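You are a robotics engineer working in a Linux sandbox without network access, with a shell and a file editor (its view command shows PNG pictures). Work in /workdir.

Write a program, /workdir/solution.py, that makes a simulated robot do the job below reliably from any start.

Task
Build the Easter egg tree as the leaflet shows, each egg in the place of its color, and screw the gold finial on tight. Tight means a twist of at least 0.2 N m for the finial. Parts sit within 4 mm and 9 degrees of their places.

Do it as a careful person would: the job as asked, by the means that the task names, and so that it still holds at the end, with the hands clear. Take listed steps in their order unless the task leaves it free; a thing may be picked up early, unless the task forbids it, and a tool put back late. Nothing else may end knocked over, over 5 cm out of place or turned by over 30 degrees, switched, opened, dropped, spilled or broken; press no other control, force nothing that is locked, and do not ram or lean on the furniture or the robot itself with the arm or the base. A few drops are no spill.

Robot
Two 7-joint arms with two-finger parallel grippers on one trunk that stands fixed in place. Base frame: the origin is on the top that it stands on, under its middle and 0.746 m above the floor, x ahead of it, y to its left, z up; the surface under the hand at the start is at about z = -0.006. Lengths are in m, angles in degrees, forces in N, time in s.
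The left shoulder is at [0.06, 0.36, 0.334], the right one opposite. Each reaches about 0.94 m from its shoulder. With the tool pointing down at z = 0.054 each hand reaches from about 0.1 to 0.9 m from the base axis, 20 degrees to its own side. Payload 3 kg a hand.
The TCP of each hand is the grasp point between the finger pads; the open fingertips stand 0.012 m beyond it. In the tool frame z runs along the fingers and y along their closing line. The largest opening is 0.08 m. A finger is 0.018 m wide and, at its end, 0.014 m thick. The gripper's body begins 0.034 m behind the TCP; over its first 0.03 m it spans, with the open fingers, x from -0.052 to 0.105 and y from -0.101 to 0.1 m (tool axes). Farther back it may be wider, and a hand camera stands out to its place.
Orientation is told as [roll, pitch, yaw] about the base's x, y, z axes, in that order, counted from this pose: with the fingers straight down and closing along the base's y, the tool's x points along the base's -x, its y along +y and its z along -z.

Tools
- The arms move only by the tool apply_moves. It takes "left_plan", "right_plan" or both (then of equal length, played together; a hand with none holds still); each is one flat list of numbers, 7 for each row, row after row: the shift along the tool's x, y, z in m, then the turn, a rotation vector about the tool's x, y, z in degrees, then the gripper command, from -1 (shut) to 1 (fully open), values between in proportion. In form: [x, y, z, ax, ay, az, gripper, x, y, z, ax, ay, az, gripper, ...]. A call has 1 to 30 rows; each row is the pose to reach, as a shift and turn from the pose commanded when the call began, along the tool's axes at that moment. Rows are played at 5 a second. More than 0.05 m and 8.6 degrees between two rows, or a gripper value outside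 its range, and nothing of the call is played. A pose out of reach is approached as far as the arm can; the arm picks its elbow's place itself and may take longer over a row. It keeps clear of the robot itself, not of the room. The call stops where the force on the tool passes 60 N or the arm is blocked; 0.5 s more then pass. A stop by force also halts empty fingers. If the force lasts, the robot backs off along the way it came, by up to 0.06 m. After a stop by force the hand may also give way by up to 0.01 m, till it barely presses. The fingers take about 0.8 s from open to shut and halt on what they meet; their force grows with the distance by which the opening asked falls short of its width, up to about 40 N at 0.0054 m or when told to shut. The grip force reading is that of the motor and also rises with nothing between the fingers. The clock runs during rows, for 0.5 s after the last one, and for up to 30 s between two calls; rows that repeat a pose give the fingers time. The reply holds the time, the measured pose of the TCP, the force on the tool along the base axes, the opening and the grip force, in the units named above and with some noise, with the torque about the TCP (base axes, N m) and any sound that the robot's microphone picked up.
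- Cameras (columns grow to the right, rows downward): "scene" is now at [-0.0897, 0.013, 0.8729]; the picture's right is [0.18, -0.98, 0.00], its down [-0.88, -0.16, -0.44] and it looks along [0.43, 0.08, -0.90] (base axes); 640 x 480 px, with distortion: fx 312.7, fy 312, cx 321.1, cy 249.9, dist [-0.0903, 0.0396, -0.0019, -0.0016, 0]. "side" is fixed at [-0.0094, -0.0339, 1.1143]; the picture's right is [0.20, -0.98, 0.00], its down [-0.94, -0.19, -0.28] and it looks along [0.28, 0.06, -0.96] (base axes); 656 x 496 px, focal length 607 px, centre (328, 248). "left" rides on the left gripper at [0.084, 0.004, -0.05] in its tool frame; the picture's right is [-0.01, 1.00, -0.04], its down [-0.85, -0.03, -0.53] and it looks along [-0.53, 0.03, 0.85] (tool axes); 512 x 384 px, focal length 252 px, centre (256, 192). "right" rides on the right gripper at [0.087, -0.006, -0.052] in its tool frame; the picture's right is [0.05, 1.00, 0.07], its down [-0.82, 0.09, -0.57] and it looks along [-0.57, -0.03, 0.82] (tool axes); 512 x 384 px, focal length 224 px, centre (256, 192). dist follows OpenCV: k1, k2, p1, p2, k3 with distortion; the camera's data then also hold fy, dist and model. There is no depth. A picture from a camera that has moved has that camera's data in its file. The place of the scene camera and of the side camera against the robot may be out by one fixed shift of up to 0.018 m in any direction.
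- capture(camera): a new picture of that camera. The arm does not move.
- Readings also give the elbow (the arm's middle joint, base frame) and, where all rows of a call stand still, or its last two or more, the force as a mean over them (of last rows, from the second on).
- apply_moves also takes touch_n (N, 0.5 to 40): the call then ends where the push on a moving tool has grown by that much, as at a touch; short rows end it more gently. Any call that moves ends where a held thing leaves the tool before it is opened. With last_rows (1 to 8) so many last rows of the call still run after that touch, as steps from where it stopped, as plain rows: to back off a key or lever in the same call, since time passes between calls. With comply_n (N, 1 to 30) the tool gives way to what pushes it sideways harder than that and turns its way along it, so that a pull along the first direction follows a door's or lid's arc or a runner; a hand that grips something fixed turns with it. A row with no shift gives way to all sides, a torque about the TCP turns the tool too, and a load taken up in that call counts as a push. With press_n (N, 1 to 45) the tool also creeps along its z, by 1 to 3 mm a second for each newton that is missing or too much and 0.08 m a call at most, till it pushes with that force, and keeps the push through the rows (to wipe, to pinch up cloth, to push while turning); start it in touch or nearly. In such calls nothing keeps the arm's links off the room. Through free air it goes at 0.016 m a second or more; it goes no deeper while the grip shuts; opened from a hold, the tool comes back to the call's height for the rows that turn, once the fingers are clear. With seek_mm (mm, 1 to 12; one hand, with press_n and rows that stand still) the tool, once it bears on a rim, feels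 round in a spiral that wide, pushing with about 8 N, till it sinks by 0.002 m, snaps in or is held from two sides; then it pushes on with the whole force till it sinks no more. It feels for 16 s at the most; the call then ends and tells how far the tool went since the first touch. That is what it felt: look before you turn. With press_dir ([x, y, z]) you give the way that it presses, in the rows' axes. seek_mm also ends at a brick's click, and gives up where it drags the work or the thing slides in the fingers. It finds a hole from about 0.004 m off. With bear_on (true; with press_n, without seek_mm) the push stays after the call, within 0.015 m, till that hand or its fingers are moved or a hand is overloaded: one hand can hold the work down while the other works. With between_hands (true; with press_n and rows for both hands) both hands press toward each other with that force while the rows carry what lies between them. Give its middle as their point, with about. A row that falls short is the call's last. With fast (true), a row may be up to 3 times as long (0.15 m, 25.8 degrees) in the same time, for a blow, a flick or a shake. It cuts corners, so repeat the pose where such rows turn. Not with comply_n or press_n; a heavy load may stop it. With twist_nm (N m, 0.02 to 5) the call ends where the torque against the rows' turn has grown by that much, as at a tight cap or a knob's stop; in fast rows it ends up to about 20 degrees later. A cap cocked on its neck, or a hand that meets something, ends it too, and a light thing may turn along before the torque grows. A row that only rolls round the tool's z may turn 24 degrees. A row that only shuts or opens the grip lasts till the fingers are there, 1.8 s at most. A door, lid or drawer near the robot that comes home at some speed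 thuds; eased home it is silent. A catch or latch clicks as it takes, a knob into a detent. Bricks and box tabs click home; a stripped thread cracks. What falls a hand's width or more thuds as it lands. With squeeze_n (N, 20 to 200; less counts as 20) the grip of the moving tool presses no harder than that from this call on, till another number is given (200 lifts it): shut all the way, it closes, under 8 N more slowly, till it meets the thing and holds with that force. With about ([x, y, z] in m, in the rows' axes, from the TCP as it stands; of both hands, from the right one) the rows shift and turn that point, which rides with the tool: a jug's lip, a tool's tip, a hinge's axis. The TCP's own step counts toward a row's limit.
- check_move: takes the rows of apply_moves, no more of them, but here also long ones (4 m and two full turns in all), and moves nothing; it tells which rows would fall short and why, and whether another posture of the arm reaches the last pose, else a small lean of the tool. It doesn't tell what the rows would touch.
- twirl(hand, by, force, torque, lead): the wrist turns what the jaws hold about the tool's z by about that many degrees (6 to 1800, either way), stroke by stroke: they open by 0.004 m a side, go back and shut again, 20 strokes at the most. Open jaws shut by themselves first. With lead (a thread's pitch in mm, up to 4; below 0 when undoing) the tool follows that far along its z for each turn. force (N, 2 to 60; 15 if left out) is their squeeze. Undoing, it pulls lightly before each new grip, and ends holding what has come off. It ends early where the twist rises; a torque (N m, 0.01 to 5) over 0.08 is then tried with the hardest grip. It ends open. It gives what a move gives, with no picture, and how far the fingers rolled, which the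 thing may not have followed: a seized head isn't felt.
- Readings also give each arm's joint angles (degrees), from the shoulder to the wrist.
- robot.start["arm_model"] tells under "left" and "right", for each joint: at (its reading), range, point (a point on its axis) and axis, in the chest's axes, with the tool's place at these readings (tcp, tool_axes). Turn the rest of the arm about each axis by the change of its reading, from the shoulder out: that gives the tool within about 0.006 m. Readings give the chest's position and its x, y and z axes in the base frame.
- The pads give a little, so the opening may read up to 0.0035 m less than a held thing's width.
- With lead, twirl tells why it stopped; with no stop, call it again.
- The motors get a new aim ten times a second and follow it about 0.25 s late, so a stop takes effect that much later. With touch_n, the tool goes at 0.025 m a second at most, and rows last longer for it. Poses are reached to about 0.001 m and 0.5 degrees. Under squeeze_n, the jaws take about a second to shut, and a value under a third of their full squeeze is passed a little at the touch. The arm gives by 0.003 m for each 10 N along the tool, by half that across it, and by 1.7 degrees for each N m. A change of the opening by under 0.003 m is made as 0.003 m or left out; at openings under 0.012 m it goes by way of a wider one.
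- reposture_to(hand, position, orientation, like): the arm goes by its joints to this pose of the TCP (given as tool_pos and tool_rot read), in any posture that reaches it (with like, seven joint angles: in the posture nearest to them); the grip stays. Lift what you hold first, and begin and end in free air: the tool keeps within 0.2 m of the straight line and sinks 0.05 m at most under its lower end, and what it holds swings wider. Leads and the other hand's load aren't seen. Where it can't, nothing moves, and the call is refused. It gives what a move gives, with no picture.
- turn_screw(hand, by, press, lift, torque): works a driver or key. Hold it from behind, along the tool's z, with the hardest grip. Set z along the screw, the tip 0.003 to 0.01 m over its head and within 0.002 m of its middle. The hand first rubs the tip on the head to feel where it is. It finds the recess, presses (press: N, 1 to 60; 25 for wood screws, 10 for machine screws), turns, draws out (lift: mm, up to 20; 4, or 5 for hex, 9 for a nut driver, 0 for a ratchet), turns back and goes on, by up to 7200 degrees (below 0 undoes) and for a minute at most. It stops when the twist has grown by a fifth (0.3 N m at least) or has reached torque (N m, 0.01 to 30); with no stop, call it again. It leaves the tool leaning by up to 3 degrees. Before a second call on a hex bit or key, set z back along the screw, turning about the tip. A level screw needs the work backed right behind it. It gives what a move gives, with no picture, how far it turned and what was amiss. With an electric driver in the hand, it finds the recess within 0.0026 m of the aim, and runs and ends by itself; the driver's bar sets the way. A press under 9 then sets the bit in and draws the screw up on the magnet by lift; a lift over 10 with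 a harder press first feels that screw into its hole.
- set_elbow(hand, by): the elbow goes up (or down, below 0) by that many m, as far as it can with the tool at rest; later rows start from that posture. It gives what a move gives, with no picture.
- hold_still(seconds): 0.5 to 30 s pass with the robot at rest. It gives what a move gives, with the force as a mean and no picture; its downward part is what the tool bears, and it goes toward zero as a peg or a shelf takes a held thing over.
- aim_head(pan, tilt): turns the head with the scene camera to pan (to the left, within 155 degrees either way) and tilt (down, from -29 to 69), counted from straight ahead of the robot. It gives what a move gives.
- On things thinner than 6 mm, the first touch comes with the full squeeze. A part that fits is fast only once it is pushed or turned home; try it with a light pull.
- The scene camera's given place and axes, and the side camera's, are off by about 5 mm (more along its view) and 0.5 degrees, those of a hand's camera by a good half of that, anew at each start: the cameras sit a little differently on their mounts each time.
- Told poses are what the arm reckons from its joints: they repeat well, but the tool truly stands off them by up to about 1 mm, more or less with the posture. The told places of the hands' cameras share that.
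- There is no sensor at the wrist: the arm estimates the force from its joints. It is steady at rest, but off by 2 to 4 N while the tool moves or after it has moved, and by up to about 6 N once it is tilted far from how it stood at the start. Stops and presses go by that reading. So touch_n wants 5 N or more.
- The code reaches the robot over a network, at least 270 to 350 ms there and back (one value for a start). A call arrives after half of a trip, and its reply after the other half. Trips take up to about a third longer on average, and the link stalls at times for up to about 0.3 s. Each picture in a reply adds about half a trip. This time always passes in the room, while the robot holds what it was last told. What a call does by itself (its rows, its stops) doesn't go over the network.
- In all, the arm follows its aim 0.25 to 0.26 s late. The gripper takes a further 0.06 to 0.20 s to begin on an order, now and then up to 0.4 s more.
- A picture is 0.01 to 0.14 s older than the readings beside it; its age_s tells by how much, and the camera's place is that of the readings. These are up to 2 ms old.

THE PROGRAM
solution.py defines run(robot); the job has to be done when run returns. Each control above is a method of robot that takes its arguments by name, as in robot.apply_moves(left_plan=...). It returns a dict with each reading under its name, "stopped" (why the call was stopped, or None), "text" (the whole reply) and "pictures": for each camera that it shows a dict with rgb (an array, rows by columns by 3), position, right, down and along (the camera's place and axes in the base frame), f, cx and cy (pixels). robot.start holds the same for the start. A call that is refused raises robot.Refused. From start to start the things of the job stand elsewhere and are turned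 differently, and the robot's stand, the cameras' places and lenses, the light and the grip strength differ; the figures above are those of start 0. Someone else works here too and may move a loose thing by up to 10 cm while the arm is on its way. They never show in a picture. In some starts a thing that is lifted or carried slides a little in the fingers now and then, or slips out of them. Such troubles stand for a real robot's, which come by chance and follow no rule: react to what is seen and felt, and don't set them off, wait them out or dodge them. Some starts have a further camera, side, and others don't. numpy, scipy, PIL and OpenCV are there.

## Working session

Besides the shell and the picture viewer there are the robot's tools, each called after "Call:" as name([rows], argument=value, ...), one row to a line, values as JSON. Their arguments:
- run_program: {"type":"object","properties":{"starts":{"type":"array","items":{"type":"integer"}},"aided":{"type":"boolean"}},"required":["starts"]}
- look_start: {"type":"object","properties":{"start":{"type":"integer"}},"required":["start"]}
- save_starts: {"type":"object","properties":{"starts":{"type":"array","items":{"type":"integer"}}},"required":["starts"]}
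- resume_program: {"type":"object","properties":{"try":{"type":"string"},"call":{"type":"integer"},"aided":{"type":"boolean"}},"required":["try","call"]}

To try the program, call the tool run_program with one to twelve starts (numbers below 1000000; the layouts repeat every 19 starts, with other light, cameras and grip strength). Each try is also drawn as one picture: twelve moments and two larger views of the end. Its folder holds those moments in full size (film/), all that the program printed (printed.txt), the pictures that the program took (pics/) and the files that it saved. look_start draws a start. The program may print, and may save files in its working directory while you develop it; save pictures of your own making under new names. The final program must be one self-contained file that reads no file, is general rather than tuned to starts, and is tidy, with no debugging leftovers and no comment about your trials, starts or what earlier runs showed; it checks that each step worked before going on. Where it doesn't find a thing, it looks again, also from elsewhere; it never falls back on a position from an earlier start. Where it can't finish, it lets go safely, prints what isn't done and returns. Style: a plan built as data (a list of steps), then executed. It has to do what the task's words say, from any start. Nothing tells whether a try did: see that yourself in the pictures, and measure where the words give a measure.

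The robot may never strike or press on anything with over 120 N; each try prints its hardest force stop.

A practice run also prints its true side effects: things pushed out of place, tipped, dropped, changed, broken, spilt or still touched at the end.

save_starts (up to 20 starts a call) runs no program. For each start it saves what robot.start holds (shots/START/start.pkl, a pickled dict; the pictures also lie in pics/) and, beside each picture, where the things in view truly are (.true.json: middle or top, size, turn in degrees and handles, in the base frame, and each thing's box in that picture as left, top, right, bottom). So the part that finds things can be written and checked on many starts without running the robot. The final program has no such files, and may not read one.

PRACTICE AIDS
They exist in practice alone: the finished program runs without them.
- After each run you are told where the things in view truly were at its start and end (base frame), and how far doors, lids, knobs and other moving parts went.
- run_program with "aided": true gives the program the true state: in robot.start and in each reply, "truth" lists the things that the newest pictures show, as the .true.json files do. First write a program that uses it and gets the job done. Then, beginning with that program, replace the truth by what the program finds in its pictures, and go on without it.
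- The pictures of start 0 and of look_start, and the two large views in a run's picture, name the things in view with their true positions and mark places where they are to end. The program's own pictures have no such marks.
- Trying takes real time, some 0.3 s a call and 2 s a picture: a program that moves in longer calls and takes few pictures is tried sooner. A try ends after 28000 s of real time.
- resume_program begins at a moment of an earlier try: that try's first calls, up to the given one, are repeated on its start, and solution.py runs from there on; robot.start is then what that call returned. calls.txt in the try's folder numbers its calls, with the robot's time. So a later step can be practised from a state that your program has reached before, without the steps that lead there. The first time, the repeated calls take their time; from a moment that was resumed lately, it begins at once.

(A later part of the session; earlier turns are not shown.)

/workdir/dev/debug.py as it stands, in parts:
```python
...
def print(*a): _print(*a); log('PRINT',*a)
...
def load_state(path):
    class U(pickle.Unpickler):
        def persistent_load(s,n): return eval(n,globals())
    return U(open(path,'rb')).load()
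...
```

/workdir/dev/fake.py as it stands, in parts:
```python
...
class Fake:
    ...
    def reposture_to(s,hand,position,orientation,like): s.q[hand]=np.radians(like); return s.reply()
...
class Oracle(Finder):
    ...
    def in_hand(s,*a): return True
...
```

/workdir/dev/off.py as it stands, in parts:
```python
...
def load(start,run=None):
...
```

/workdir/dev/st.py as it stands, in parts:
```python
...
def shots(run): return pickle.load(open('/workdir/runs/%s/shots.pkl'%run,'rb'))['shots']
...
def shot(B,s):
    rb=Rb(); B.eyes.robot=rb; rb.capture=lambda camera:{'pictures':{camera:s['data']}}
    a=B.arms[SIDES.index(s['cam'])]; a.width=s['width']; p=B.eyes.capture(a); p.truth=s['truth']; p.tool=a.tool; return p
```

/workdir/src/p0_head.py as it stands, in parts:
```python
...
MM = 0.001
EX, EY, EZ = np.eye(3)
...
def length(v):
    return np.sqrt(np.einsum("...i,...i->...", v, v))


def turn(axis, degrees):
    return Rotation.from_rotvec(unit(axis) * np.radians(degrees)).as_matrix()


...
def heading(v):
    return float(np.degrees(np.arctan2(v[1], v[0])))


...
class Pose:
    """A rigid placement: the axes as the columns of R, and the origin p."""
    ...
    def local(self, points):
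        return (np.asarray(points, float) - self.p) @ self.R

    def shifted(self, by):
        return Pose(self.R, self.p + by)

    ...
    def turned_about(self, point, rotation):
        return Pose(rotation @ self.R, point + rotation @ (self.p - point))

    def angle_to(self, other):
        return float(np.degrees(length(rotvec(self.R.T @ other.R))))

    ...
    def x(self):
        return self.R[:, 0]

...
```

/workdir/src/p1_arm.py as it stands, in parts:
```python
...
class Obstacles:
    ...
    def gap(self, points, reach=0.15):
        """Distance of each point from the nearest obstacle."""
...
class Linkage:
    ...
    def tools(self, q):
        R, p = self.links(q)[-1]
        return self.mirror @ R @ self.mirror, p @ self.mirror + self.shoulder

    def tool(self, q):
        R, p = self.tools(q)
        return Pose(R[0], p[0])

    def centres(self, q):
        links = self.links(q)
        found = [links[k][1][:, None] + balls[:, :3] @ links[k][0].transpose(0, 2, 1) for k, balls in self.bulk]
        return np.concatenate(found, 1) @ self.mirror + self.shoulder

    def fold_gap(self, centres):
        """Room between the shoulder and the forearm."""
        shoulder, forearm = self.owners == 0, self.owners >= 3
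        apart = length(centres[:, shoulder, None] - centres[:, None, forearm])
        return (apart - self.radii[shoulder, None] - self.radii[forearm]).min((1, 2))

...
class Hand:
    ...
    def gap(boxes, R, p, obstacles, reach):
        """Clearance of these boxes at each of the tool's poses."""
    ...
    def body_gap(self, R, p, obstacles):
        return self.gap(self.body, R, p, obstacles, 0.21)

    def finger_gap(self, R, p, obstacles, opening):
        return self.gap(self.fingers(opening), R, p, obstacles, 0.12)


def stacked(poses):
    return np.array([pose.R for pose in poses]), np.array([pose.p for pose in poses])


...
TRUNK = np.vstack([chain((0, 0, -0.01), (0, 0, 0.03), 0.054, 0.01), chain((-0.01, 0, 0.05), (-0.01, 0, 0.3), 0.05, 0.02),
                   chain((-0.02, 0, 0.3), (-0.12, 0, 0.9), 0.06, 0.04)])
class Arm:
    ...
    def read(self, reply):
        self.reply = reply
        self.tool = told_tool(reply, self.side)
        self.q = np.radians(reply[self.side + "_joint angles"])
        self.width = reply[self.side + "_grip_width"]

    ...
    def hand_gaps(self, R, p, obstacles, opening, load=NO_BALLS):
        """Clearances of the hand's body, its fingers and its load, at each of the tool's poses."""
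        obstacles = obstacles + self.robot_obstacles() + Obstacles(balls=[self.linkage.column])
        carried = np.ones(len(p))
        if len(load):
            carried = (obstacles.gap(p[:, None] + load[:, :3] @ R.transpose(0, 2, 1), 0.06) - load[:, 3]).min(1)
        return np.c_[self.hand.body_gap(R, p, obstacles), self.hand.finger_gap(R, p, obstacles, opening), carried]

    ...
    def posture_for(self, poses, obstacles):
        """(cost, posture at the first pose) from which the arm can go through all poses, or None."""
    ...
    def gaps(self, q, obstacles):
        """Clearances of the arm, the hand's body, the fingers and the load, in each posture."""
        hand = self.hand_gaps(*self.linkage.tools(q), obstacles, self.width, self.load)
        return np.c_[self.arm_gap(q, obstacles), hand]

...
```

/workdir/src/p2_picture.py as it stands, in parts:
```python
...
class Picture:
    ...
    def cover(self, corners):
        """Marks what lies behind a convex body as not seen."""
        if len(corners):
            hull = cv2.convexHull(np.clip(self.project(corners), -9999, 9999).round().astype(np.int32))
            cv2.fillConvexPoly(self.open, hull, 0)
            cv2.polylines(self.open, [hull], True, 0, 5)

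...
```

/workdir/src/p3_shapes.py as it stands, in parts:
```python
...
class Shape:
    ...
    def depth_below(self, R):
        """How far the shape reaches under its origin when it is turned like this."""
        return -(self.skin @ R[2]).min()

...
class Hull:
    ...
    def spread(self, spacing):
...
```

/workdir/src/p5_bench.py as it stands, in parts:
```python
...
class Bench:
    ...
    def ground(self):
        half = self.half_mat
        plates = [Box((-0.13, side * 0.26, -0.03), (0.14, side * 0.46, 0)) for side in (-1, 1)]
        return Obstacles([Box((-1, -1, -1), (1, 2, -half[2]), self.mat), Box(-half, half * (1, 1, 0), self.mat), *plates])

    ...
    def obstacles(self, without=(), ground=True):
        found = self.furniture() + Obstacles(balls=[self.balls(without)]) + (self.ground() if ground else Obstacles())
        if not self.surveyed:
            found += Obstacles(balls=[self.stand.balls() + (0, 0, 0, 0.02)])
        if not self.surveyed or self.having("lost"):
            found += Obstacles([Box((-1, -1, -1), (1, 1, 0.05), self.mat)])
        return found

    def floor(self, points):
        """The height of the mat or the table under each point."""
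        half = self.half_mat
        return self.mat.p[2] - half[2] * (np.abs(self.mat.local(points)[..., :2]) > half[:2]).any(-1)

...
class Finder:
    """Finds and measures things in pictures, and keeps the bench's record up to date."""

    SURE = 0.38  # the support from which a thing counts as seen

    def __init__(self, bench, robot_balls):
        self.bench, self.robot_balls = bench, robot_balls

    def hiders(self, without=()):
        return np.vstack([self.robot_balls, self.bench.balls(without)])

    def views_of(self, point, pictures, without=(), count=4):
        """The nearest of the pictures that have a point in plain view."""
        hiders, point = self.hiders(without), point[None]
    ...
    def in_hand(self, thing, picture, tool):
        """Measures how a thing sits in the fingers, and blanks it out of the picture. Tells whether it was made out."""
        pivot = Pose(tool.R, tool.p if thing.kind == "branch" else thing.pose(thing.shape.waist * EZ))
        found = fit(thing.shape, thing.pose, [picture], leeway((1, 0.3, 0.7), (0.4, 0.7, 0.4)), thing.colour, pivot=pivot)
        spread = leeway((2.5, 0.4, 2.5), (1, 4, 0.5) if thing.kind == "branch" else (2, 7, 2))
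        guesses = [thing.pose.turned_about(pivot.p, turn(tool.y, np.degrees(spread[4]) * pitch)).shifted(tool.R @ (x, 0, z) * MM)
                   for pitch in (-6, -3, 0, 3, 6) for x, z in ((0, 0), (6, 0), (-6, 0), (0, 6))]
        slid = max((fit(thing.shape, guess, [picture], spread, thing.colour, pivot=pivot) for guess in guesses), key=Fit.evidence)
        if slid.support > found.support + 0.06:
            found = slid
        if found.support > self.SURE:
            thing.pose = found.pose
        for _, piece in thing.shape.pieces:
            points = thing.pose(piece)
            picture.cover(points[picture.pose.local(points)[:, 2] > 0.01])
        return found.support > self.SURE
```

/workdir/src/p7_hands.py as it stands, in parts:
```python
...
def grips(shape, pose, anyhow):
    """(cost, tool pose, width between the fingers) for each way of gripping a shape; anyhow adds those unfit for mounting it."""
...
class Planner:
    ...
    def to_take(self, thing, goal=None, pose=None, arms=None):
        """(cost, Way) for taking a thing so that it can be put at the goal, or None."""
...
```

```bash
cd /workdir && cat > dev/a4.py <<'E'
from dev.st import *
B=load_state('033_start4/state_585.pkl'); bench=B.bench
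egg=[t for t in bench.things if t.name=='blue egg' and t.state=='loose'][0]
print(egg.pose.p,egg.pose.z,'mat',bench.mat.local(egg.pose.p),bench.half_mat,'sheet',bench.sheet.local(egg.pose.p),'floor',bench.floor(egg.pose.p), egg.shape.depth_below(egg.pose.R))
around=bench.obstacles([egg],ground=False); ground=bench.ground()
G=grips(egg.shape,egg.pose,True); print(len(G))
for arm in B.arms:
    n=0
    for c,g,w in G:
        R,p=stacked([g]); bg=arm.hand.body_gap(R,p,ground)[0]; fg=arm.hand.finger_gap(R,p,ground,w+14*MM)[0]; h=arm.hand_gaps(R,p,around,w+6.5*MM)[0]
        if h[0]>0.0038 and h[1]>0.0008 and bg>0.002:
            n+=1
            if fg>-0.004: print(arm.side,'%.1f'%c,'yaw %.0f tilt %.0f'%(heading(g.y)-90,np.degrees(np.arcsin(g.x[2]))),np.round([g.p[2],w,bg,fg,*h[:2]],4),(arm.posture_for([g],around+ground) or [None])[0])
    print(n)
print(B.planner.to_take(egg))
E
python -m dev.a4 | cut -c1-200
```

```text
[ 0.594 -0.126  0.011] [ 0.881 -0.441 -0.173] mat [ 0.199 -0.241  0.008] [0.163 0.405 0.008] sheet [ 0.238  0.018 -0.011] floor -0.0053925879667484095 0.016288718963787904
520
left 3.2 yaw -72 tilt 30 [ 0.012  0.04   0.028 -0.003  0.007  0.009] None
left 3.7 yaw -72 tilt 30 [ 0.016  0.04   0.032 -0.001  0.007  0.009] None
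left 3.2 yaw -72 tilt 40 [ 0.012  0.04   0.017 -0.003  0.013  0.009] None
left 3.7 yaw -72 tilt 40 [ 0.016  0.04   0.021 -0.001  0.014  0.009] None
left 3.2 yaw -72 tilt 50 [ 0.012  0.04   0.005 -0.003  0.008  0.008] None
left 3.7 yaw -72 tilt 50 [ 0.016  0.04   0.009 -0.001  0.011  0.008] None
left 3.2 yaw -252 tilt -30 [ 0.012  0.04   0.005 -0.003  0.007  0.009] None
left 3.7 yaw -252 tilt -30 [ 0.016  0.04   0.009 -0.001  0.007  0.009] None
left 3.2 yaw -95 tilt 40 [ 0.012  0.045  0.011 -0.003  0.007  0.012] None
left 3.7 yaw -95 tilt 40 [ 0.016  0.045  0.015 -0.001  0.009  0.012] None
left 3.2 yaw -95 tilt 50 [ 0.012  0.045  0.005 -0.003  0.014  0.012] None
left 3.7 yaw -95 tilt 50 [ 0.016  0.045  0.006 -0.001  0.016  0.013] None
left 3.7 yaw 85 tilt -30 [ 0.016  0.045  0.002 -0.001  0.009  0.013] None
13
right 3.2 yaw -72 tilt 30 [ 0.012  0.04   0.028 -0.003  0.007  0.009] 0.2602527110888637
right 3.7 yaw -72 tilt 30 [ 0.016  0.04   0.032 -0.001  0.007  0.009] 0.2599507844278177
right 3.2 yaw -72 tilt 40 [ 0.012  0.04   0.017 -0.003  0.013  0.009] 0.2902002744570709
right 3.7 yaw -72 tilt 40 [ 0.016  0.04   0.021 -0.001  0.014  0.009] 0.28995242973310287
right 3.2 yaw -72 tilt 50 [ 0.012  0.04   0.005 -0.003  0.008  0.008] 0.3157108921687459
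right 3.7 yaw -72 tilt 50 [ 0.016  0.04   0.009 -0.001  0.011  0.008] 0.31582692564915493
right 3.2 yaw -252 tilt -30 [ 0.012  0.04   0.003 -0.003  0.007  0.009] 0.2864838268558712
right 3.7 yaw -252 tilt -30 [ 0.016  0.04   0.007 -0.001  0.007  0.009] 0.2856086788808782
right 3.2 yaw -95 tilt 30 [ 0.012  0.045  0.022 -0.003  0.004  0.012] 0.37030954494672275
right 3.7 yaw -95 tilt 30 [ 0.016  0.045  0.026 -0.001  0.006  0.013] 0.36889556219950226
right 3.2 yaw -95 tilt 40 [ 0.012  0.045  0.011 -0.003  0.012  0.012] 0.44423651689515603
right 3.7 yaw -95 tilt 40 [ 0.016  0.045  0.015 -0.001  0.014  0.012] 0.4420965992197011
right 3.2 yaw -95 tilt 50 [ 0.012  0.045  0.005 -0.003  0.017  0.012] 0.5260342015806211
right 3.7 yaw -95 tilt 50 [ 0.016  0.045  0.006 -0.001  0.019  0.013] 0.5246175288580572
14
None
```

```bash
cd /workdir && cat > dev/mv.py <<'E'
"""unexplained moves of things in aided runs"""
from dev.st import *
for d in sorted(glob.glob('runs/%s*'%sys.argv[1])):
    S=pickle.load(open(d+'/shots.pkl','rb')); known=[(u['name'],np.array(u['centre'])) for u in S['start']['truth']]; print(d)
    for s in S['shots']:
        cam=np.array(s['data']['position'])
        for u in s['truth'] or []:
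            c=np.array(u['centre'])
            if c[2]<0.04 and not any(n==u['name'] and length(c-k)<0.006 for n,k in known):
                if any(n==u['name'] for n,k in known): print('  ',s['n'],s['tag'],'|',u['name'],c,u['tilt'],'nearest %.3f'%min(length(c-k) for n,k in known if n==u['name']),'cam %.2f'%length(cam-c))
                known.append((u['name'],c))
E
python -m dev.mv 033
```

```text
runs/033_start1
   447 set the yellow egg on the long branch | yellow peg egg [0.304 0.198 0.02 ] 0 nearest 0.047 cam 0.16
runs/033_start2
   67 clear the ground round the stand | blue peg egg [ 0.335 -0.069  0.028] 0 nearest 0.050 cam 0.12
   94 clear the ground round the stand | blue peg egg [ 0.156 -0.098  0.02 ] 0 nearest 0.182 cam 0.14
   594 set the pink egg on the short branch | pink peg egg [ 0.246 -0.119  0.022] 100 nearest 0.227 cam 0.15
runs/033_start3
   89 clear the ground round the stand | yellow peg egg [0.135 0.001 0.019] 0 nearest 0.253 cam 0.14
runs/033_start4
   88 clear the ground round the stand | spacer bead [ 0.283 -0.164  0.016] 0 nearest 0.221 cam 0.14
   111 clear the ground round the stand | green peg egg [0.173 0.005 0.016] 0 nearest 0.238 cam 0.14
   585 set the blue egg on the short branch | yellow peg egg [ 0.335 -0.099  0.024] 0 nearest 0.144 cam 0.14
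runs/033_start5
   93 clear the ground round the stand | spacer bead [ 0.157 -0.001  0.009] 0 nearest 0.095 cam 0.14
   217 thread on the short branch | short branch [0.413 0.42  0.013] 0 nearest 0.190 cam 0.20
   521 set the green egg on the long branch | green peg egg [ 0.157 -0.001  0.016] 0 nearest 0.289 cam 0.16
   682 set the green egg on the shortest branch | green peg egg [ 0.303 -0.125  0.017] 100 nearest 0.192 cam 0.15
runs/033_start6
   95 clear the ground round the stand | yellow peg egg [0.158 0.012 0.013] 100 nearest 0.246 cam 0.15
   555 set the pink egg on the short branch | pink peg egg [ 0.27  -0.112  0.027] 0 nearest 0.208 cam 0.15
   601 set the blue egg on the short branch | blue peg egg [ 0.266 -0.116  0.02 ] 100 nearest 0.067 cam 0.14
```

```bash
cd /workdir && cat > dev/a6.py <<'E'
from dev.st import *
B=load_state('033_start6/state_663.pkl'); a=B.arms[1]
for q in ([82.365,16.126,-7.708,169.002,-80.6,57.879,-0.835],[80.583,15.713,-6.404,168.751,-80.55,58.089,-1.667],[78,13,-6,167,-79,57,-7],np.degrees(a.rest)):
    q=np.radians([q]); c=a.linkage.centres(q); r=a.linkage.radii
    print(a.gaps(q,Obstacles()),'fold',a.linkage.fold_gap(c),'own',(Obstacles(balls=[a.linkage.column]).gap(c[:,-12:])-r[-12:]))
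print(np.degrees(a.linkage.low),np.degrees(a.linkage.high))
E
python -m dev.a6; grep -h REFUSED runs/0[23]*/log.txt | cut -c1-110 | sort | uniq -c | sort -rn | head
```

```text
[[0.034 0.026 1.    0.985]] fold [0.034] own [[0.061 0.04  0.03  0.029 0.028 0.1   0.061 0.022 0.125 0.111 0.098 0.088]]
[[0.035 0.029 1.    0.985]] fold [0.035] own [[0.062 0.041 0.031 0.03  0.03  0.103 0.063 0.025 0.128 0.114 0.102 0.091]]
[[0.027 0.054 1.    0.985]] fold [0.045] own [[0.07  0.05  0.041 0.042 0.043 0.119 0.08  0.042 0.151 0.138 0.129 0.118]]
[[0.22  1.    1.    0.985]] fold [0.22] own [[0.224 0.229 0.231 0.237 0.244 0.243 0.245 0.251 0.342 0.323 0.307 0.293]]
[-164.  -99. -164.    6. -164.  -33. -209.] [164.  99. 164. 174. 164. 179. 119.]
     16 REFUSED reposture_to it found no way there; nothing moved {'hand': 'right', 'position': [0.24, -0.221, 0.049],
     11 REFUSED reposture_to it found no way there; nothing moved {'hand': 'right', 'position': [0.239, -0.223, 0.048]
      7 REFUSED reposture_to it found no way there; nothing moved {'hand': 'right', 'position': [0.165, -0.067, 0.073]
      6 REFUSED reposture_to it found no way there; nothing moved {'hand': 'right', 'position': [0.24, -0.22, 0.049], 
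      4 REFUSED reposture_to it found no way there; nothing moved {'hand': 'right', 'position': [0.259, -0.107, 0.116]
      4 REFUSED reposture_to it found no way there; nothing moved {'hand': 'right', 'position': [0.251, -0.112, 0.095]
      4 REFUSED reposture_to it found no way there; nothing moved {'hand': 'right', 'position': [0.224, -0.114, 0.063]
      3 REFUSED reposture_to it found no way there; nothing moved {'hand': 'right', 'position': [0.24, -0.221, 0.048],
      2 REFUSED reposture_to it found no way there; nothing moved {'hand': 'right', 'position': [0.257, -0.108, 0.113]
      1 REFUSED reposture_to it found no way there; nothing moved {'hand': 'right', 'position': [0.347, -0.312, 0.33],
```

```bash
cd /workdir && cat > dev/a7.py <<'E'
from dev.st import *
import re
B=load_state('033_start6/state_663.pkl')
def G(side,q):
    a=B.arms['lr'.index(side)]; q=np.radians([q]); c=a.linkage.centres(q); r=a.linkage.radii; col=Obstacles(balls=[a.linkage.column]); R,p=a.linkage.tools(q)
    return [np.degrees(q[0,3])/1000,a.linkage.fold_gap(c)[0],(col.gap(c[:,-12:-7])-r[-12:-7]).min(),(col.gap(c[:,-7:])-r[-7:]).min(),a.hand.body_gap(R,p,col)[0],(Obstacles(balls=[TRUNK]).gap(c)-r).min(),a.hand.body_gap(R,p,Obstacles(balls=[TRUNK]))[0]]
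ok=[];seen=set()
for f in sorted(glob.glob('runs/0*/log.txt')):
    for l in open(f):
        m=re.match(r"REFUSED reposture_to.*'hand': '(.).*'like': (\[.*\])",l)
        if m:
            q=eval(m[2]); key=tuple(np.round(np.array(q)/4))
            if key not in seen: seen.add(key); print(f[5:15],np.round(q),np.array(G(m[1],q)))
        m=re.match(r"\d+ [0-9.]+ repos (.) .* w [0-9.]+ (\[[-0-9, ]*\])",l)
        if m: ok.append(G(m[1],eval(m[2])))
ok=np.array(ok); print(len(ok)); print(np.sort(ok,0)[[0,2,5,10,20,40,-1]])
E
python -m dev.a7
```

```text
021_start0 [ -19.   32.   79.  158.  -58.   47. -157.] [0.158 0.032 0.1   0.224 1.    0.077 0.025]
021_start0 [  6.   5.  57. 165. -83.  38. -91.] [ 0.165 -0.005  0.048  0.066  1.     0.033  0.078]
021_start0 [ 19.  -9.  46. 169. -96.  34. -58.] [0.169 0.    0.029 0.052 1.    0.041 1.   ]
021_start0 [  3.   8.  59. 164. -80.  40. -99.] [ 0.164 -0.003  0.054  0.072  1.     0.033  0.071]
021_start0 [ 15.  -4.  49. 167. -91.  36. -70.] [ 0.167 -0.002  0.036  0.056  1.     0.037  1.   ]
021_start0 [ 20. -10.  44. 169. -96.  34. -56.] [0.169 0.003 0.029 0.051 1.    0.041 1.   ]
024_start0 [ -25.  -64.   32.  164. -149.  -24.  -41.] [0.164 0.047 0.109 0.086 1.    0.069 1.   ]
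025_start0 [  35.   -9.   20.  161. -120.    3.  -14.] [0.161 0.088 0.084 0.111 1.    0.091 0.099]
033_start2 [  17.   14.   43.  148.  150.  -18. -157.] [0.148 0.136 0.954 0.205 1.    0.154 1.   ]
033_start5 [ -26.   -7.    9.  158. -106.   -7.  -37.] [0.158 0.095 0.091 0.947 1.    0.938 1.   ]
033_start6 [ 82.  16.  -8. 169. -81.  58.  -1.] [0.169 0.034 0.028 0.022 0.026 0.041 1.   ]
033_start6 [ 81.  16.  -6. 169. -81.  58.  -2.] [0.169 0.035 0.03  0.025 0.029 0.039 1.   ]
033_start6 [ 80.  16.  -6. 169. -81.  58.  -2.] [0.169 0.036 0.03  0.025 0.03  0.038 1.   ]
1927
[[0.047 0.    0.02  0.029 0.033 0.025 0.001]
 [0.056 0.012 0.026 0.029 0.033 0.027 0.021]
 [0.059 0.032 0.034 0.029 0.033 0.029 0.022]
 [0.068 0.039 0.034 0.029 0.033 0.032 0.033]
 [0.072 0.039 0.04  0.043 0.06  0.034 0.039]
 [0.085 0.065 0.071 0.091 0.103 0.04  0.051]
 [0.173 0.413 0.954 0.947 1.    0.938 1.   ]]
```

```bash
cd /workdir && python - <<'E'
import glob,re
for f in sorted(glob.glob('runs/033*/log.txt')):
    n=0
    for l in open(f):
        if re.match(r'\d+ ',l): n=l.split()[0]
        if '==== STEP' in l: step=l[10:50].strip()
        m=re.match(r"\s+in hand (\w+) sup (\S+) d (\[.*?\]) (\[.*?\])(.*)",l)
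        if m:
            d=eval(m[3]); r=eval(m[4])
            if m[1]=='False' or max(map(abs,d))>1.6 or max(map(abs,r))>3: print(f[5:15],n,step[:32],m[1],m[2],m[3],m[4],m[5][:45])
E
```

```text
033_start1 129 thread on the long branch call 1 False 0.34/0.35 [0.0, 0.0, 0.0] [0.0, 0.0, 0.0]  ERR [0.5, -0.2, -0.3] tilt 0/0 yaw 174.4/174
033_start1 171 thread on the short branch call  False 0.28/0.28 [0.0, 0.0, 0.0] [0.0, 0.0, 0.0]  ERR [-0.4, 0.1, 0.6] tilt 0/0 yaw 84.7/85.0 
033_start1 173 thread on the short branch call  False 0.28/0.28 [0.0, 0.0, 0.0] [0.0, 0.0, 0.0]  ERR [-0.9, -0.2, -0.2] tilt 0/0 yaw 84.7/85.
033_start1 219 thread on the shortest branch ca False 0.36/0.37 [0.0, 0.0, 0.0] [0.0, 0.0, 0.0]  ERR [0.1, 0.3, 0.4] tilt 0/1 yaw -5.9/-6.0 0
033_start2 159 thread on the long branch call 1 False 0.37/0.38 [0.0, 0.0, 0.0] [0.0, 0.0, 0.0]  ERR [0.7, -0.3, 0.2] tilt 0/0 yaw -178.6/1.0
033_start2 258 thread on the shortest branch ca False 0.32/0.31 [0.0, 0.0, 0.0] [0.0, 0.0, 0.0]  ERR [-0.3, -0.7, -0.3] tilt 0/0 yaw 1.5/2.0 
033_start2 260 thread on the shortest branch ca False 0.27/0.31 [0.0, 0.0, 0.0] [0.0, 0.0, 0.0]  ERR [-0.7, -0.4, -0.2] tilt 0/0 yaw 1.5/2.0 
033_start3 216 thread a bead on the short branc True 0.73/0.75 [-2.0, 0.3, 0.7] [0.0, -0.5, 0.0]  ERR [1.1, 0.5, 0.8] tilt 1/0 0.2s
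033_start4 271 thread on the shortest branch ca False 0.26/0.28 [0.0, 0.0, 0.0] [0.0, 0.0, 0.0]  ERR [0.2, -0.3, 0.2] tilt 0/0 yaw 6.6/-173.0
033_start4 273 thread on the shortest branch ca False 0.26/0.29 [0.0, 0.0, 0.0] [0.0, 0.0, 0.0]  ERR [0.8, -0.3, 0.6] tilt 0/0 yaw 6.6/-173.0
033_start4 449 set the blue egg on the longest  True 0.54/0.72 [2.1, -0.0, -2.6] [-1.7, -0.7, -1.2]  ERR [0.1, -0.3, 0.6] tilt 2/1 0.2s
033_start6 258 thread on the shortest branch ca False 0.38/0.38 [0.0, 0.0, 0.0] [0.0, 0.0, 0.0]  ERR [-1.8, -0.1, -0.8] tilt 0/0 yaw 5.4/5.0 
033_start6 625 set the blue egg on the short br True 0.75/0.77 [1.7, 0.0, 1.1] [-0.0, -0.8, -0.1]  ERR [-0.4, -0.6, 0.6] tilt 1/5 0.2s
```

```bash
cd /workdir && cat src/p4_fit.py | sed -n 1,75p; cat > dev/a8.py <<'E'
from dev.st import *
ims=[]
for run,n in (('033_start1',171),('033_start1',129),('033_start2',260),('033_start4',271)):
    s=[s for s in shots(run) if s['n']==n][0]; ims.append(s['data']['rgb'])
cv2.imwrite('/tmp/a.png',np.vstack([np.hstack(ims[:2]),np.hstack(ims[2:])])[...,::-1])
E
python -m dev.a8
```

```text
# ---------------------------------------------------------------- fitting a shape to pictures

def tint(rgb):
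    """A colour without its brightness: a point in a plane, with grey at the origin. White is 1 in rgb."""
    return rgb @ np.array([[1, 0], [-0.5, 0.866], [-0.5, -0.866]], np.float32) / (rgb.sum(-1, keepdims=True) + 0.08)


def likeness(tints, colour):
    """How well tints agree with a colour, which shade deepens and light bleaches."""
    depth = np.clip(tints @ unit(colour), 0.7 * length(colour), 2.5 * length(colour))
    return np.exp(-0.5 * ((tints - depth[..., None] * unit(colour)) ** 2).sum(-1) / (0.05 + 0.25 * depth) ** 2)


def hue_gap(a, b):
    return abs(wrap(heading(a) - heading(b)))


def colour_name(colour):
    hues = {"pink": -20, "yellow": 50, "green": 135, "blue": -150, "purple": -85}
    return min(hues, key=lambda name: hue_gap(colour, level(hues[name])))


def ball_colour(pictures, centre, radius):
    """The tint that the pictures show on a ball."""
    disc, found = np.vstack([circle(12) * radius * share for share in (0.3, 0.55, 0.75)]), [np.zeros((1, 3))]
    for picture in pictures:
        uv = picture.project(Pose(swing(EZ, centre - picture.pose.p), centre)(disc))
        found.append((picture.sample(uv) / picture.white)[picture.sees(uv)])
    return np.median(tint(np.vstack(found)), axis=0)


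def hidden_by(balls, eye, points):
    """Which points lie behind any of the balls."""
    if not len(balls) or not len(points):
        return np.zeros(len(points), bool)
    offsets, radii = balls[:, :3] - eye, balls[:, 3]
    along = unit(points - eye) @ offsets.T
    crossed = (offsets ** 2).sum(1) - along ** 2 < radii ** 2
    return (crossed & (along > 0) & (along < length(points - eye)[:, None])).any(1)


class Traces:
    """The edges that the pictures show across a shape's expected edges, within so many pixels."""

    def __init__(self, shape, pose, pictures, reach, colour, hiders):
        steps, rows = np.arange(-np.ceil(reach) - 2, np.ceil(reach) + 2.1, 0.5), []
        for k, picture in enumerate(pictures):
            points, uv, normals, sorts = shape.edges(picture, pose)
            clear = ~hidden_by(hiders, picture.pose.p, pose(points))
            points, uv, normals = points[clear], uv[clear], normals[clear]
            across = uv[:, None] + steps[:, None] * normals[:, None]
            colours = sum(picture.sample(across + aside * normals[:, None, ::-1] * [1, -1]) for aside in (-1, 0, 1))
            local = picture.pose.local(pose(points))
            planes = np.c_[normals, -(normals * local[:, :2]).sum(1) / local[:, 2]] @ picture.pose.R.T * picture.f / local[:, 2:]
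            rows.append((points, planes, colours / 3 / picture.white, np.full(len(uv), k), sorts[clear]))
        self.points, self.planes, colours, self.view, self.sorts = (np.concatenate(part) for part in zip(*rows))
        self.places = pose(self.points)
        slope = length(colours[:, 2:] - colours[:, :-2])
        before, here, after = slope[:, 2:-4], slope[:, 3:-3], slope[:, 4:-2]
        self.offsets = steps[4:-4] + np.clip(0.25 * (after - before) / np.maximum(2 * here - before - after, 1e-9), -0.25, 0.25)
        contrast = here / (0.15 + colours[:, 4:-4].mean(-1))
        self.merits = contrast ** 2 / (contrast ** 2 + 0.08 ** 2) * (here >= before) * (here > after)
        paleness = colours.min(-1)
        self.merits *= (paleness[:, 5:-3] - paleness[:, 3:-5]) * self.sorts[:, None] >= 0
        if colour is not None:
            outline = self.sorts == OUTLINE
            alike = likeness(tint(colours[outline]), colour)
            self.merits[outline] *= np.minimum(1, 0.3 + alike[:, :-8]) * (1 - 0.35 * alike[:, 8:])

    def moved(self, places):
        """How many pixels each edge moves outward when its point goes to a new place."""
        return ((places - self.places) * self.planes).sum(1)

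    def pulls(self, places, blur):
```

View /tmp/a.png

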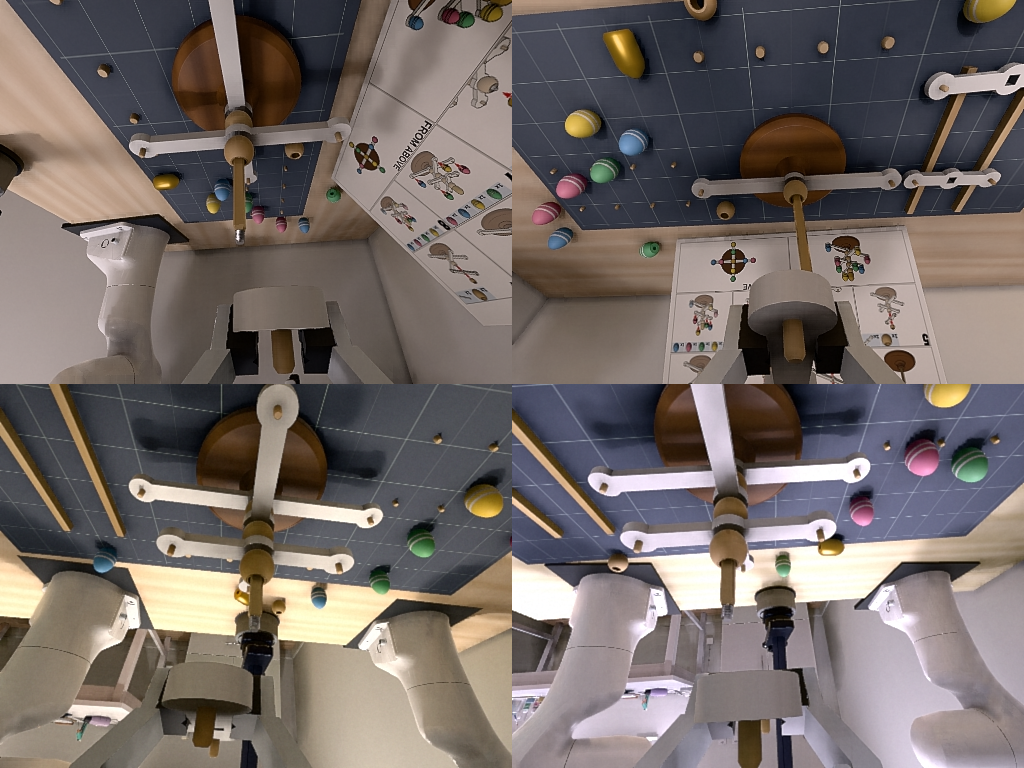

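```bash
cd /workdir && sed -n 75,135p src/p4_fit.py; cat > dev/a9.py <<'E'
"""in-hand recovery after a pretended slide"""
from dev.st import *
import re
rng=np.random.default_rng(0); kind=sys.argv[1]; res=[]
for run in sorted(glob.glob('runs/033*')):
    run=run[5:]; S=shots(run); B=load_state(sorted(glob.glob('runs/%s/state_*'%run))[0][5:])
    L=open('runs/%s/log.txt'%run).read().split('\n'); ns=[int(L[i-1].split()[0]) for i,l in enumerate(L) if 'in hand' in l and 'capture' in L[i-1]]
    done=set()
    for s in S:
        if s['n'] not in ns or s['tag'] in done or not s['tag'].startswith('thread on'): continue
        done.add(s['tag']); name=s['tag'][14:]; t=[t for t in B.bench.things if t.name==name][0]
        u=[u for u in s['truth'] if u['name']==name]
        if not u: continue
        p=shot(B,s); yaw=heading(p.tool.y)+90
        true=Pose(turn(EZ,yaw),np.array(u[0]['centre'])-EZ*(t.shape.top-t.shape.foot)/2); o=[]
        for k in range(4):
            d=rng.normal(size=2); d=d/length(d)*rng.uniform(2,5)*MM*(k>0)
            t.pose=true.turned_about(p.tool.p,turn(p.tool.y,rng.uniform(-5,5)*(k>1))).shifted(p.tool.R@(d[0],0,d[1]*0.7))
            before=t.pose; ok=B.finder.in_hand(t,shot(B,s),p.tool)
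            e=true.local(t.pose.p)*1000; o.append('%s %4.1f>%4.1f z%4.1f a%3.1f'%('+' if ok else '-',true.local(before.p)[0]*1000,e[0],e[2],t.pose.angle_to(true))); res.append((k,abs(e[0])))
        print(run[-1],name[:8].ljust(8),'%2.0f'%(length(true.p-p.tool.p)*1000),'%3.0f'%np.degrees(np.arcsin(p.tool.x[2])),' | '.join(o))
res=np.array(res); print([np.mean(res[res[:,0]==k,1]<1.3).round(2) for k in range(4)])
E
OMP_NUM_THREADS=1 python -m dev.a9 branch
```

```text
    def pulls(self, places, blur):
        """For each edge, how many pixels off the pictures have it, and how sure that is."""
        misses = self.offsets - self.moved(places)[:, None]
        weights = self.merits ** 2 * np.exp(-0.5 * (misses / blur[:, None]) ** 2)
        total = weights.sum(1)
        return (weights * misses).sum(1) / (total + 1e-9), total / (total + 0.1)

    def agreement(self, places):
        misses = self.offsets - self.moved(places)[:, None]
        return (self.merits * np.exp(-0.5 * (misses / 0.7) ** 2)).max(1, initial=0)


@dataclass
class Fit:
    pose: Pose
    support: float = 0.0  # the share of the shape's edges that the pictures bear out
    by_view: np.ndarray = None
    count: int = 0
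    stretch: float = 1.0

    def evidence(self):
        return self.count * (self.support - 0.3)


def leeway(shift, degrees, stretch=0.0):
    """How far a shape may be off: in mm along the three axes, in degrees about them, and in size."""
    return np.r_[np.broadcast_to(shift, 3) * MM, np.radians(np.broadcast_to(degrees, 3)), stretch] + 1e-9


def fit(shape, guess, pictures, spread, colour=None, hiders=NO_BALLS, pivot=None):
    """Moves a shape till its edges lie on those in the pictures; the spread is along and about the pivot's axes."""
    pivot = pivot or Pose(p=guess.p)
    change, pose, blur_share = np.zeros(7), guess, 1.0

    def effects(traces):
        levers = pose(traces.points) - pivot(change[:3])
        return np.c_[traces.planes @ pivot.R, np.cross(levers, traces.planes) @ pivot.R,
                     (traces.points @ pose.R.T * traces.planes).sum(1)] * spread

    traces = Traces(shape, pose, pictures, 2, colour, hiders) if pictures else None
    for last in (False, False, False, True):
        if traces is None or len(traces.points) < 12:
            return Fit(guess, by_view=np.full(len(pictures), np.nan))
        widest = np.percentile(length(effects(traces)), 90) * blur_share
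        traces = Traces(shape, pose, pictures, np.clip(2.2 * widest, 2, 30), colour, hiders)
        for _ in range(5):
            jacobian = effects(traces)
            blur = np.clip(length(jacobian) * blur_share, 0.5, 14)
            misses, sure = traces.pulls(pose(traces.points * (1 + change[6])), blur)
            weighted = jacobian.T * (sure / (4 * blur ** 2))
            change += spread * np.linalg.solve(weighted @ jacobian + np.eye(7), weighted @ misses - change / spread)
            pose = pivot.nudged(change) @ pivot.inv @ guess
            blur_share *= 0.6 if last else 0.84
    agreement = traces.agreement(pose(traces.points * (1 + change[6])))
    counts = np.bincount(traces.view, minlength=len(pictures))
    by_view = np.bincount(traces.view, agreement, len(pictures)) / np.where(counts < 10, np.nan, counts)
    return Fit(pose, agreement.sum() / max(len(agreement), 12), by_view, len(agreement), 1 + change[6])

1 longest  81 -10 + -0.0>-0.8 z 0.1 a0.7 | + -3.4>-1.1 z-1.2 a0.6 | + -1.5>-0.4 z 9.1 a4.5 | + -4.0>-1.0 z 4.6 a2.5
1 long bra 74 -10 +  0.0>-0.7 z 0.2 a0.1 | + -0.8>-0.9 z-0.7 a0.5 | +  5.3>-0.8 z 1.4 a0.8 | - -3.9>-3.9 z 0.8 a1.1
1 short br 48 -30 -  0.0> 0.0 z 0.0 a0.0 | - -3.8>-3.8 z 2.9 a0.0 | - -3.4>-3.4 z 0.8 a1.6 | -  2.4> 2.4 z-0.6 a1.2
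1 shortest 26 -20 +  0.0>-0.3 z 0.1 a0.3 | + -0.7>-3.0 z-0.5 a0.6 | +  0.7>-0.4 z 0.1 a0.6 | + -0.2> 1.0 z 0.4 a0.6
2 longest  81 -10 +  0.0>-0.6 z 0.5 a0.1 | +  1.5>-0.6 z 0.5 a0.2 | +  3.1>-0.6 z 0.5 a0.2 | +  4.2>-0.6 z 0.5 a0.2
2 long bra 76 -10 +  0.0>-0.1 z-0.2 a0.2 | + -0.9>-0.1 z-0.3 a0.3 | +  2.3>-0.3 z-0.3 a0.3 | - -0.6>-0.6 z-9.2 a4.6
2 short br 71 -10 + -0.0>-1.4 z-0.0 a0.3 | + -2.6>-1.5 z-0.0 a0.4 | +  0.3>-1.7 z-0.1 a0.4 | + -3.1>-2.7 z 0.4 a0.7
2 shortest 33 -20 -  0.0> 0.0 z 0.0 a0.0 | -  3.7> 3.7 z 1.2 a0.0 | -  1.8> 1.8 z-3.9 a0.6 | -  1.3> 1.3 z 4.6 a2.7
3 longest  82 -10 + -0.0>-0.4 z 0.5 a0.2 | + -3.2>-0.5 z 0.5 a0.3 | + -0.4>-0.5 z 0.6 a0.3 | + -2.3>-0.6 z 0.6 a0.3
3 long bra 75 -10 +  0.0>-0.3 z 0.2 a0.2 | + -3.0>-0.7 z 0.1 a0.1 | + -3.6>-0.4 z 0.2 a0.3 | +  0.2>-0.1 z 2.7 a1.1
3 short br 76 -20 +  0.0>-0.8 z 0.6 a0.2 | + -3.5>-1.5 z 0.4 a0.3 | +  1.2>-1.4 z 0.5 a0.2 | -  4.4> 4.4 z-3.8 a1.7
3 shortest 25 -20 +  0.0>-0.8 z 0.8 a0.2 | + -3.6>-1.5 z 0.6 a0.2 | +  4.6>-0.8 z 0.8 a0.2 | + -1.9>-1.3 z 0.7 a0.2
4 longest  87 -10 +  0.0>-1.6 z 0.6 a0.4 | + -1.1>-1.6 z 0.6 a0.4 | + -1.8>-1.7 z-1.3 a1.0 | + -2.1>-1.7 z 0.5 a0.4
4 long bra 81 -10 +  0.0>-1.2 z 0.3 a0.4 | - -1.4>-1.4 z-1.9 a0.0 | + -3.3>-1.4 z 0.4 a0.6 | +  0.6>-1.0 z-1.2 a1.3
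4 short br 55 -20 +  0.0>-0.7 z 0.1 a0.1 | + -1.9>-1.7 z-0.2 a0.1 | + -1.0>-1.0 z 0.0 a0.1 | +  1.5>-1.2 z-0.0 a0.1
4 shortest 27 -30 -  0.0> 0.0 z 0.0 a0.0 | -  4.4> 4.4 z-1.5 a0.0 | -  2.8> 2.8 z-4.0 a4.9 | -  0.6> 0.6 z 0.6 a3.8
5 longest  82 -10 +  0.0>-0.2 z 0.0 a0.1 | + -2.6>-0.4 z-0.1 a0.1 | + -1.8>-0.3 z 2.4 a1.1 | + -0.5>-0.3 z-0.0 a0.2
5 long bra 62 -20 -  0.0> 0.0 z 0.0 a0.0 | + -1.3> 1.9 z 0.5 a0.9 | +  1.2> 2.1 z 0.5 a0.9 | -  3.8> 3.8 z-0.1 a0.7
5 short br 72 -10 +  0.0> 0.1 z-0.1 a0.5 | + -2.8>-1.8 z-0.7 a0.8 | +  3.1>-0.7 z-0.4 a0.7 | + -3.1>-1.9 z-0.8 a0.8
5 shortest 27 -29 +  0.0>-0.3 z 0.1 a0.1 | + -2.9>-2.0 z 0.2 a0.4 | +  0.7>-0.5 z 0.4 a0.4 | + -0.5>-0.8 z 1.0 a0.9
6 longest  95 -10 + -0.0>-0.3 z-0.0 a0.2 | + -3.5>-1.4 z-0.4 a0.3 | + -2.5>-0.6 z-0.1 a0.2 | +  4.0>-0.3 z-0.0 a0.2
6 long bra 60 -20 +  0.0>-1.0 z-0.2 a0.4 | +  3.3>-1.8 z-0.3 a0.5 | +  2.7>-1.8 z-0.4 a0.5 | +  2.2>-1.8 z-0.4 a0.5
6 short br 70 -10 +  0.0>-1.0 z 0.3 a0.3 | + -3.1>-3.0 z-0.2 a0.4 | +  2.2>-1.7 z 0.1 a0.4 | +  2.7>-2.0 z 0.1 a0.4
6 shortest 25 -20 +  0.0>-0.1 z-0.1 a0.2 | +  0.9> 1.5 z 0.2 a0.3 | +  1.7>-1.9 z-0.5 a0.4 | + -3.1>-1.5 z-0.4 a0.4
[np.float64(0.92), np.float64(0.29), np.float64(0.54), np.float64(0.5)]
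```

```bash
cd /workdir && python - <<'E'
from dev.ed import sub
sub('''        guesses = [thing.pose.turned_about(pivot.p, turn(tool.y, np.degrees(spread[4]) * pitch)).shifted(tool.R @ (x, 0, z) * MM)
                   for pitch in (-6, -3, 0, 3, 6) for x, z in ((0, 0), (6, 0), (-6, 0), (0, 6))]
''','''        pitches = (-16, -6, 0, 6, 16) if thing.kind == "branch" else (-42, -21, 0, 21, 42)
        guesses = [thing.pose.turned_about(pivot.p, turn(tool.y, pitch)).shifted(tool.R @ (x, 0, z) * MM)
                   for pitch in pitches for x, z in ((0, 0), (5, 0), (-5, 0), (0, 5))]
''')
sub('''        if slid.support > found.support + 0.06:
            found = slid
        if found.support > self.SURE:
            thing.pose = found.pose
''','''        if slid.support > max(found.support + 0.06, self.FAINT):
            thing.pose = slid.pose
        elif found.support > self.SURE:
            thing.pose = found.pose
''')
sub('''        return found.support > self.SURE
'''.join(['''            picture.cover(points[picture.pose.local(points)[:, 2] > 0.01])
''','']),'''            picture.cover(points[picture.pose.local(points)[:, 2] > 0.01])
        return max(found.support, slid.support) > self.FAINT
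''')
sub('''    SURE = 0.38  # the support from which a thing counts as seen
''','''    SURE = 0.38  # the support from which a thing counts as seen
    FAINT = 0.24  # the same for a thing that is known to be in the hand
''')
E
OMP_NUM_THREADS=1 python -m dev.a9 branch | cut -c1-130
```

```text
1 longest  81 -10 + -0.0>-0.8 z 0.1 a0.7 | + -3.4>-1.1 z-1.2 a0.6 | + -1.5>-0.4 z 9.1 a4.5 | + -4.0>-1.0 z 4.6 a2.5
1 long bra 74 -10 +  0.0>-0.7 z 0.2 a0.1 | + -0.8>-0.9 z-0.7 a0.5 | +  5.3>-0.9 z 0.8 a0.5 | + -3.9>-3.9 z 0.8 a1.1
1 short br 48 -30 +  0.0> 0.0 z 0.0 a0.0 | + -3.8>-6.0 z 1.3 a8.6 | - -3.4>-3.4 z 0.8 a1.6 | +  2.4> 2.4 z-0.6 a1.2
1 shortest 26 -20 +  0.0>-0.3 z 0.1 a0.3 | + -0.7>-2.4 z-0.4 a0.5 | +  0.7>-0.4 z 0.1 a0.6 | + -0.2> 1.0 z 0.4 a0.6
2 longest  81 -10 +  0.0>-0.6 z 0.5 a0.1 | +  1.5>-0.6 z 0.5 a0.2 | +  3.1>-0.6 z 0.5 a0.2 | +  4.2>-0.5 z 0.5 a0.3
2 long bra 76 -10 +  0.0>-0.1 z-0.2 a0.2 | + -0.9>-0.2 z-0.3 a0.3 | +  2.3>-0.2 z-0.3 a0.3 | + -0.6>-0.2 z-0.3 a0.3
2 short br 71 -10 + -0.0>-1.4 z-0.0 a0.3 | + -2.6>-1.6 z-0.1 a0.4 | +  0.3>-1.7 z-0.1 a0.4 | + -3.1>-2.0 z-0.1 a0.3
2 shortest 33 -20 +  0.0>-4.0 z-4.9 a11.2 | +  3.7>-1.4 z 1.7 a8.6 | +  1.8> 6.3 z-6.9 a7.7 | +  1.3>-0.4 z-0.2 a0.8
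3 longest  82 -10 + -0.0>-0.4 z 0.5 a0.2 | + -3.2>-0.5 z 0.5 a0.3 | + -0.4>-0.5 z 0.5 a0.3 | + -2.3>-0.6 z 0.6 a0.3
3 long bra 75 -10 +  0.0>-0.3 z 0.2 a0.2 | + -3.0>-0.7 z 0.1 a0.1 | + -3.6>-0.4 z 0.2 a0.3 | +  0.2>-0.1 z 2.7 a1.1
3 short br 76 -20 +  0.0>-0.8 z 0.6 a0.2 | + -3.5>-2.8 z 0.2 a0.1 | +  1.2>-1.6 z 0.5 a0.2 | +  4.4>-1.3 z 0.5 a0.2
3 shortest 25 -20 +  0.0>-0.8 z 0.8 a0.2 | + -3.6>-1.5 z 0.6 a0.2 | +  4.6>-0.8 z 0.8 a0.2 | + -1.9>-0.8 z 0.8 a0.2
4 longest  87 -10 +  0.0>-1.6 z 0.6 a0.4 | + -1.1>-1.6 z 0.7 a0.4 | + -1.8>-1.7 z-1.3 a1.0 | + -2.1>-1.7 z 0.5 a0.4
4 long bra 81 -10 +  0.0>-1.2 z 0.3 a0.4 | + -1.4>-1.4 z-1.9 a0.0 | + -3.3>-1.3 z-0.2 a0.8 | +  0.6>-1.3 z 0.4 a0.6
4 short br 55 -20 +  0.0>-0.7 z 0.1 a0.1 | + -1.9>-1.7 z-0.2 a0.1 | + -1.0>-1.0 z 0.0 a0.1 | +  1.5>-1.2 z-0.0 a0.2
4 shortest 27 -30 +  0.0> 0.0 z 0.0 a0.0 | +  4.4>-1.0 z 1.2 a0.8 | +  2.8> 2.8 z-4.0 a4.9 | +  0.6>-3.8 z 5.2 a4.6
5 longest  82 -10 +  0.0>-0.2 z 0.0 a0.1 | + -2.6>-0.4 z-0.1 a0.1 | + -1.8>-0.3 z 2.4 a1.1 | + -0.5>-0.3 z-0.1 a0.2
5 long bra 62 -20 +  0.0> 0.0 z 0.0 a0.0 | + -1.3> 1.9 z 0.5 a0.9 | +  1.2> 2.0 z 0.6 a1.0 | +  3.8> 3.8 z-0.1 a0.7
5 short br 72 -10 +  0.0> 0.1 z-0.1 a0.5 | + -2.8>-1.8 z-0.7 a0.8 | +  3.1>-0.6 z-0.4 a0.7 | + -3.1>-1.9 z-0.8 a0.8
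5 shortest 27 -29 +  0.0>-0.3 z 0.1 a0.1 | + -2.9>-2.0 z 0.2 a0.4 | +  0.7>-0.9 z 0.8 a0.8 | + -0.5>-1.2 z 1.3 a1.3
6 longest  95 -10 + -0.0>-0.3 z-0.0 a0.2 | + -3.5>-1.4 z-0.4 a0.3 | + -2.5>-0.6 z-0.1 a0.2 | +  4.0>-0.3 z-0.0 a0.2
6 long bra 60 -20 +  0.0>-1.0 z-0.2 a0.4 | +  3.3>-1.8 z-0.4 a0.5 | +  2.7>-1.6 z-0.3 a0.5 | +  2.2>-1.7 z-0.3 a0.5
6 short br 70 -10 +  0.0>-1.0 z 0.3 a0.3 | + -3.1>-3.0 z-0.2 a0.4 | +  2.2>-1.2 z 0.3 a0.4 | +  2.7>-1.8 z 0.1 a0.4
6 shortest 25 -20 +  0.0>-0.1 z-0.1 a0.2 | +  0.9> 1.5 z 0.2 a0.3 | +  1.7>-1.6 z-0.5 a0.4 | + -3.1>-1.6 z-0.5 a0.4
[np.float64(0.88), np.float64(0.33), np.float64(0.62), np.float64(0.54)]
```

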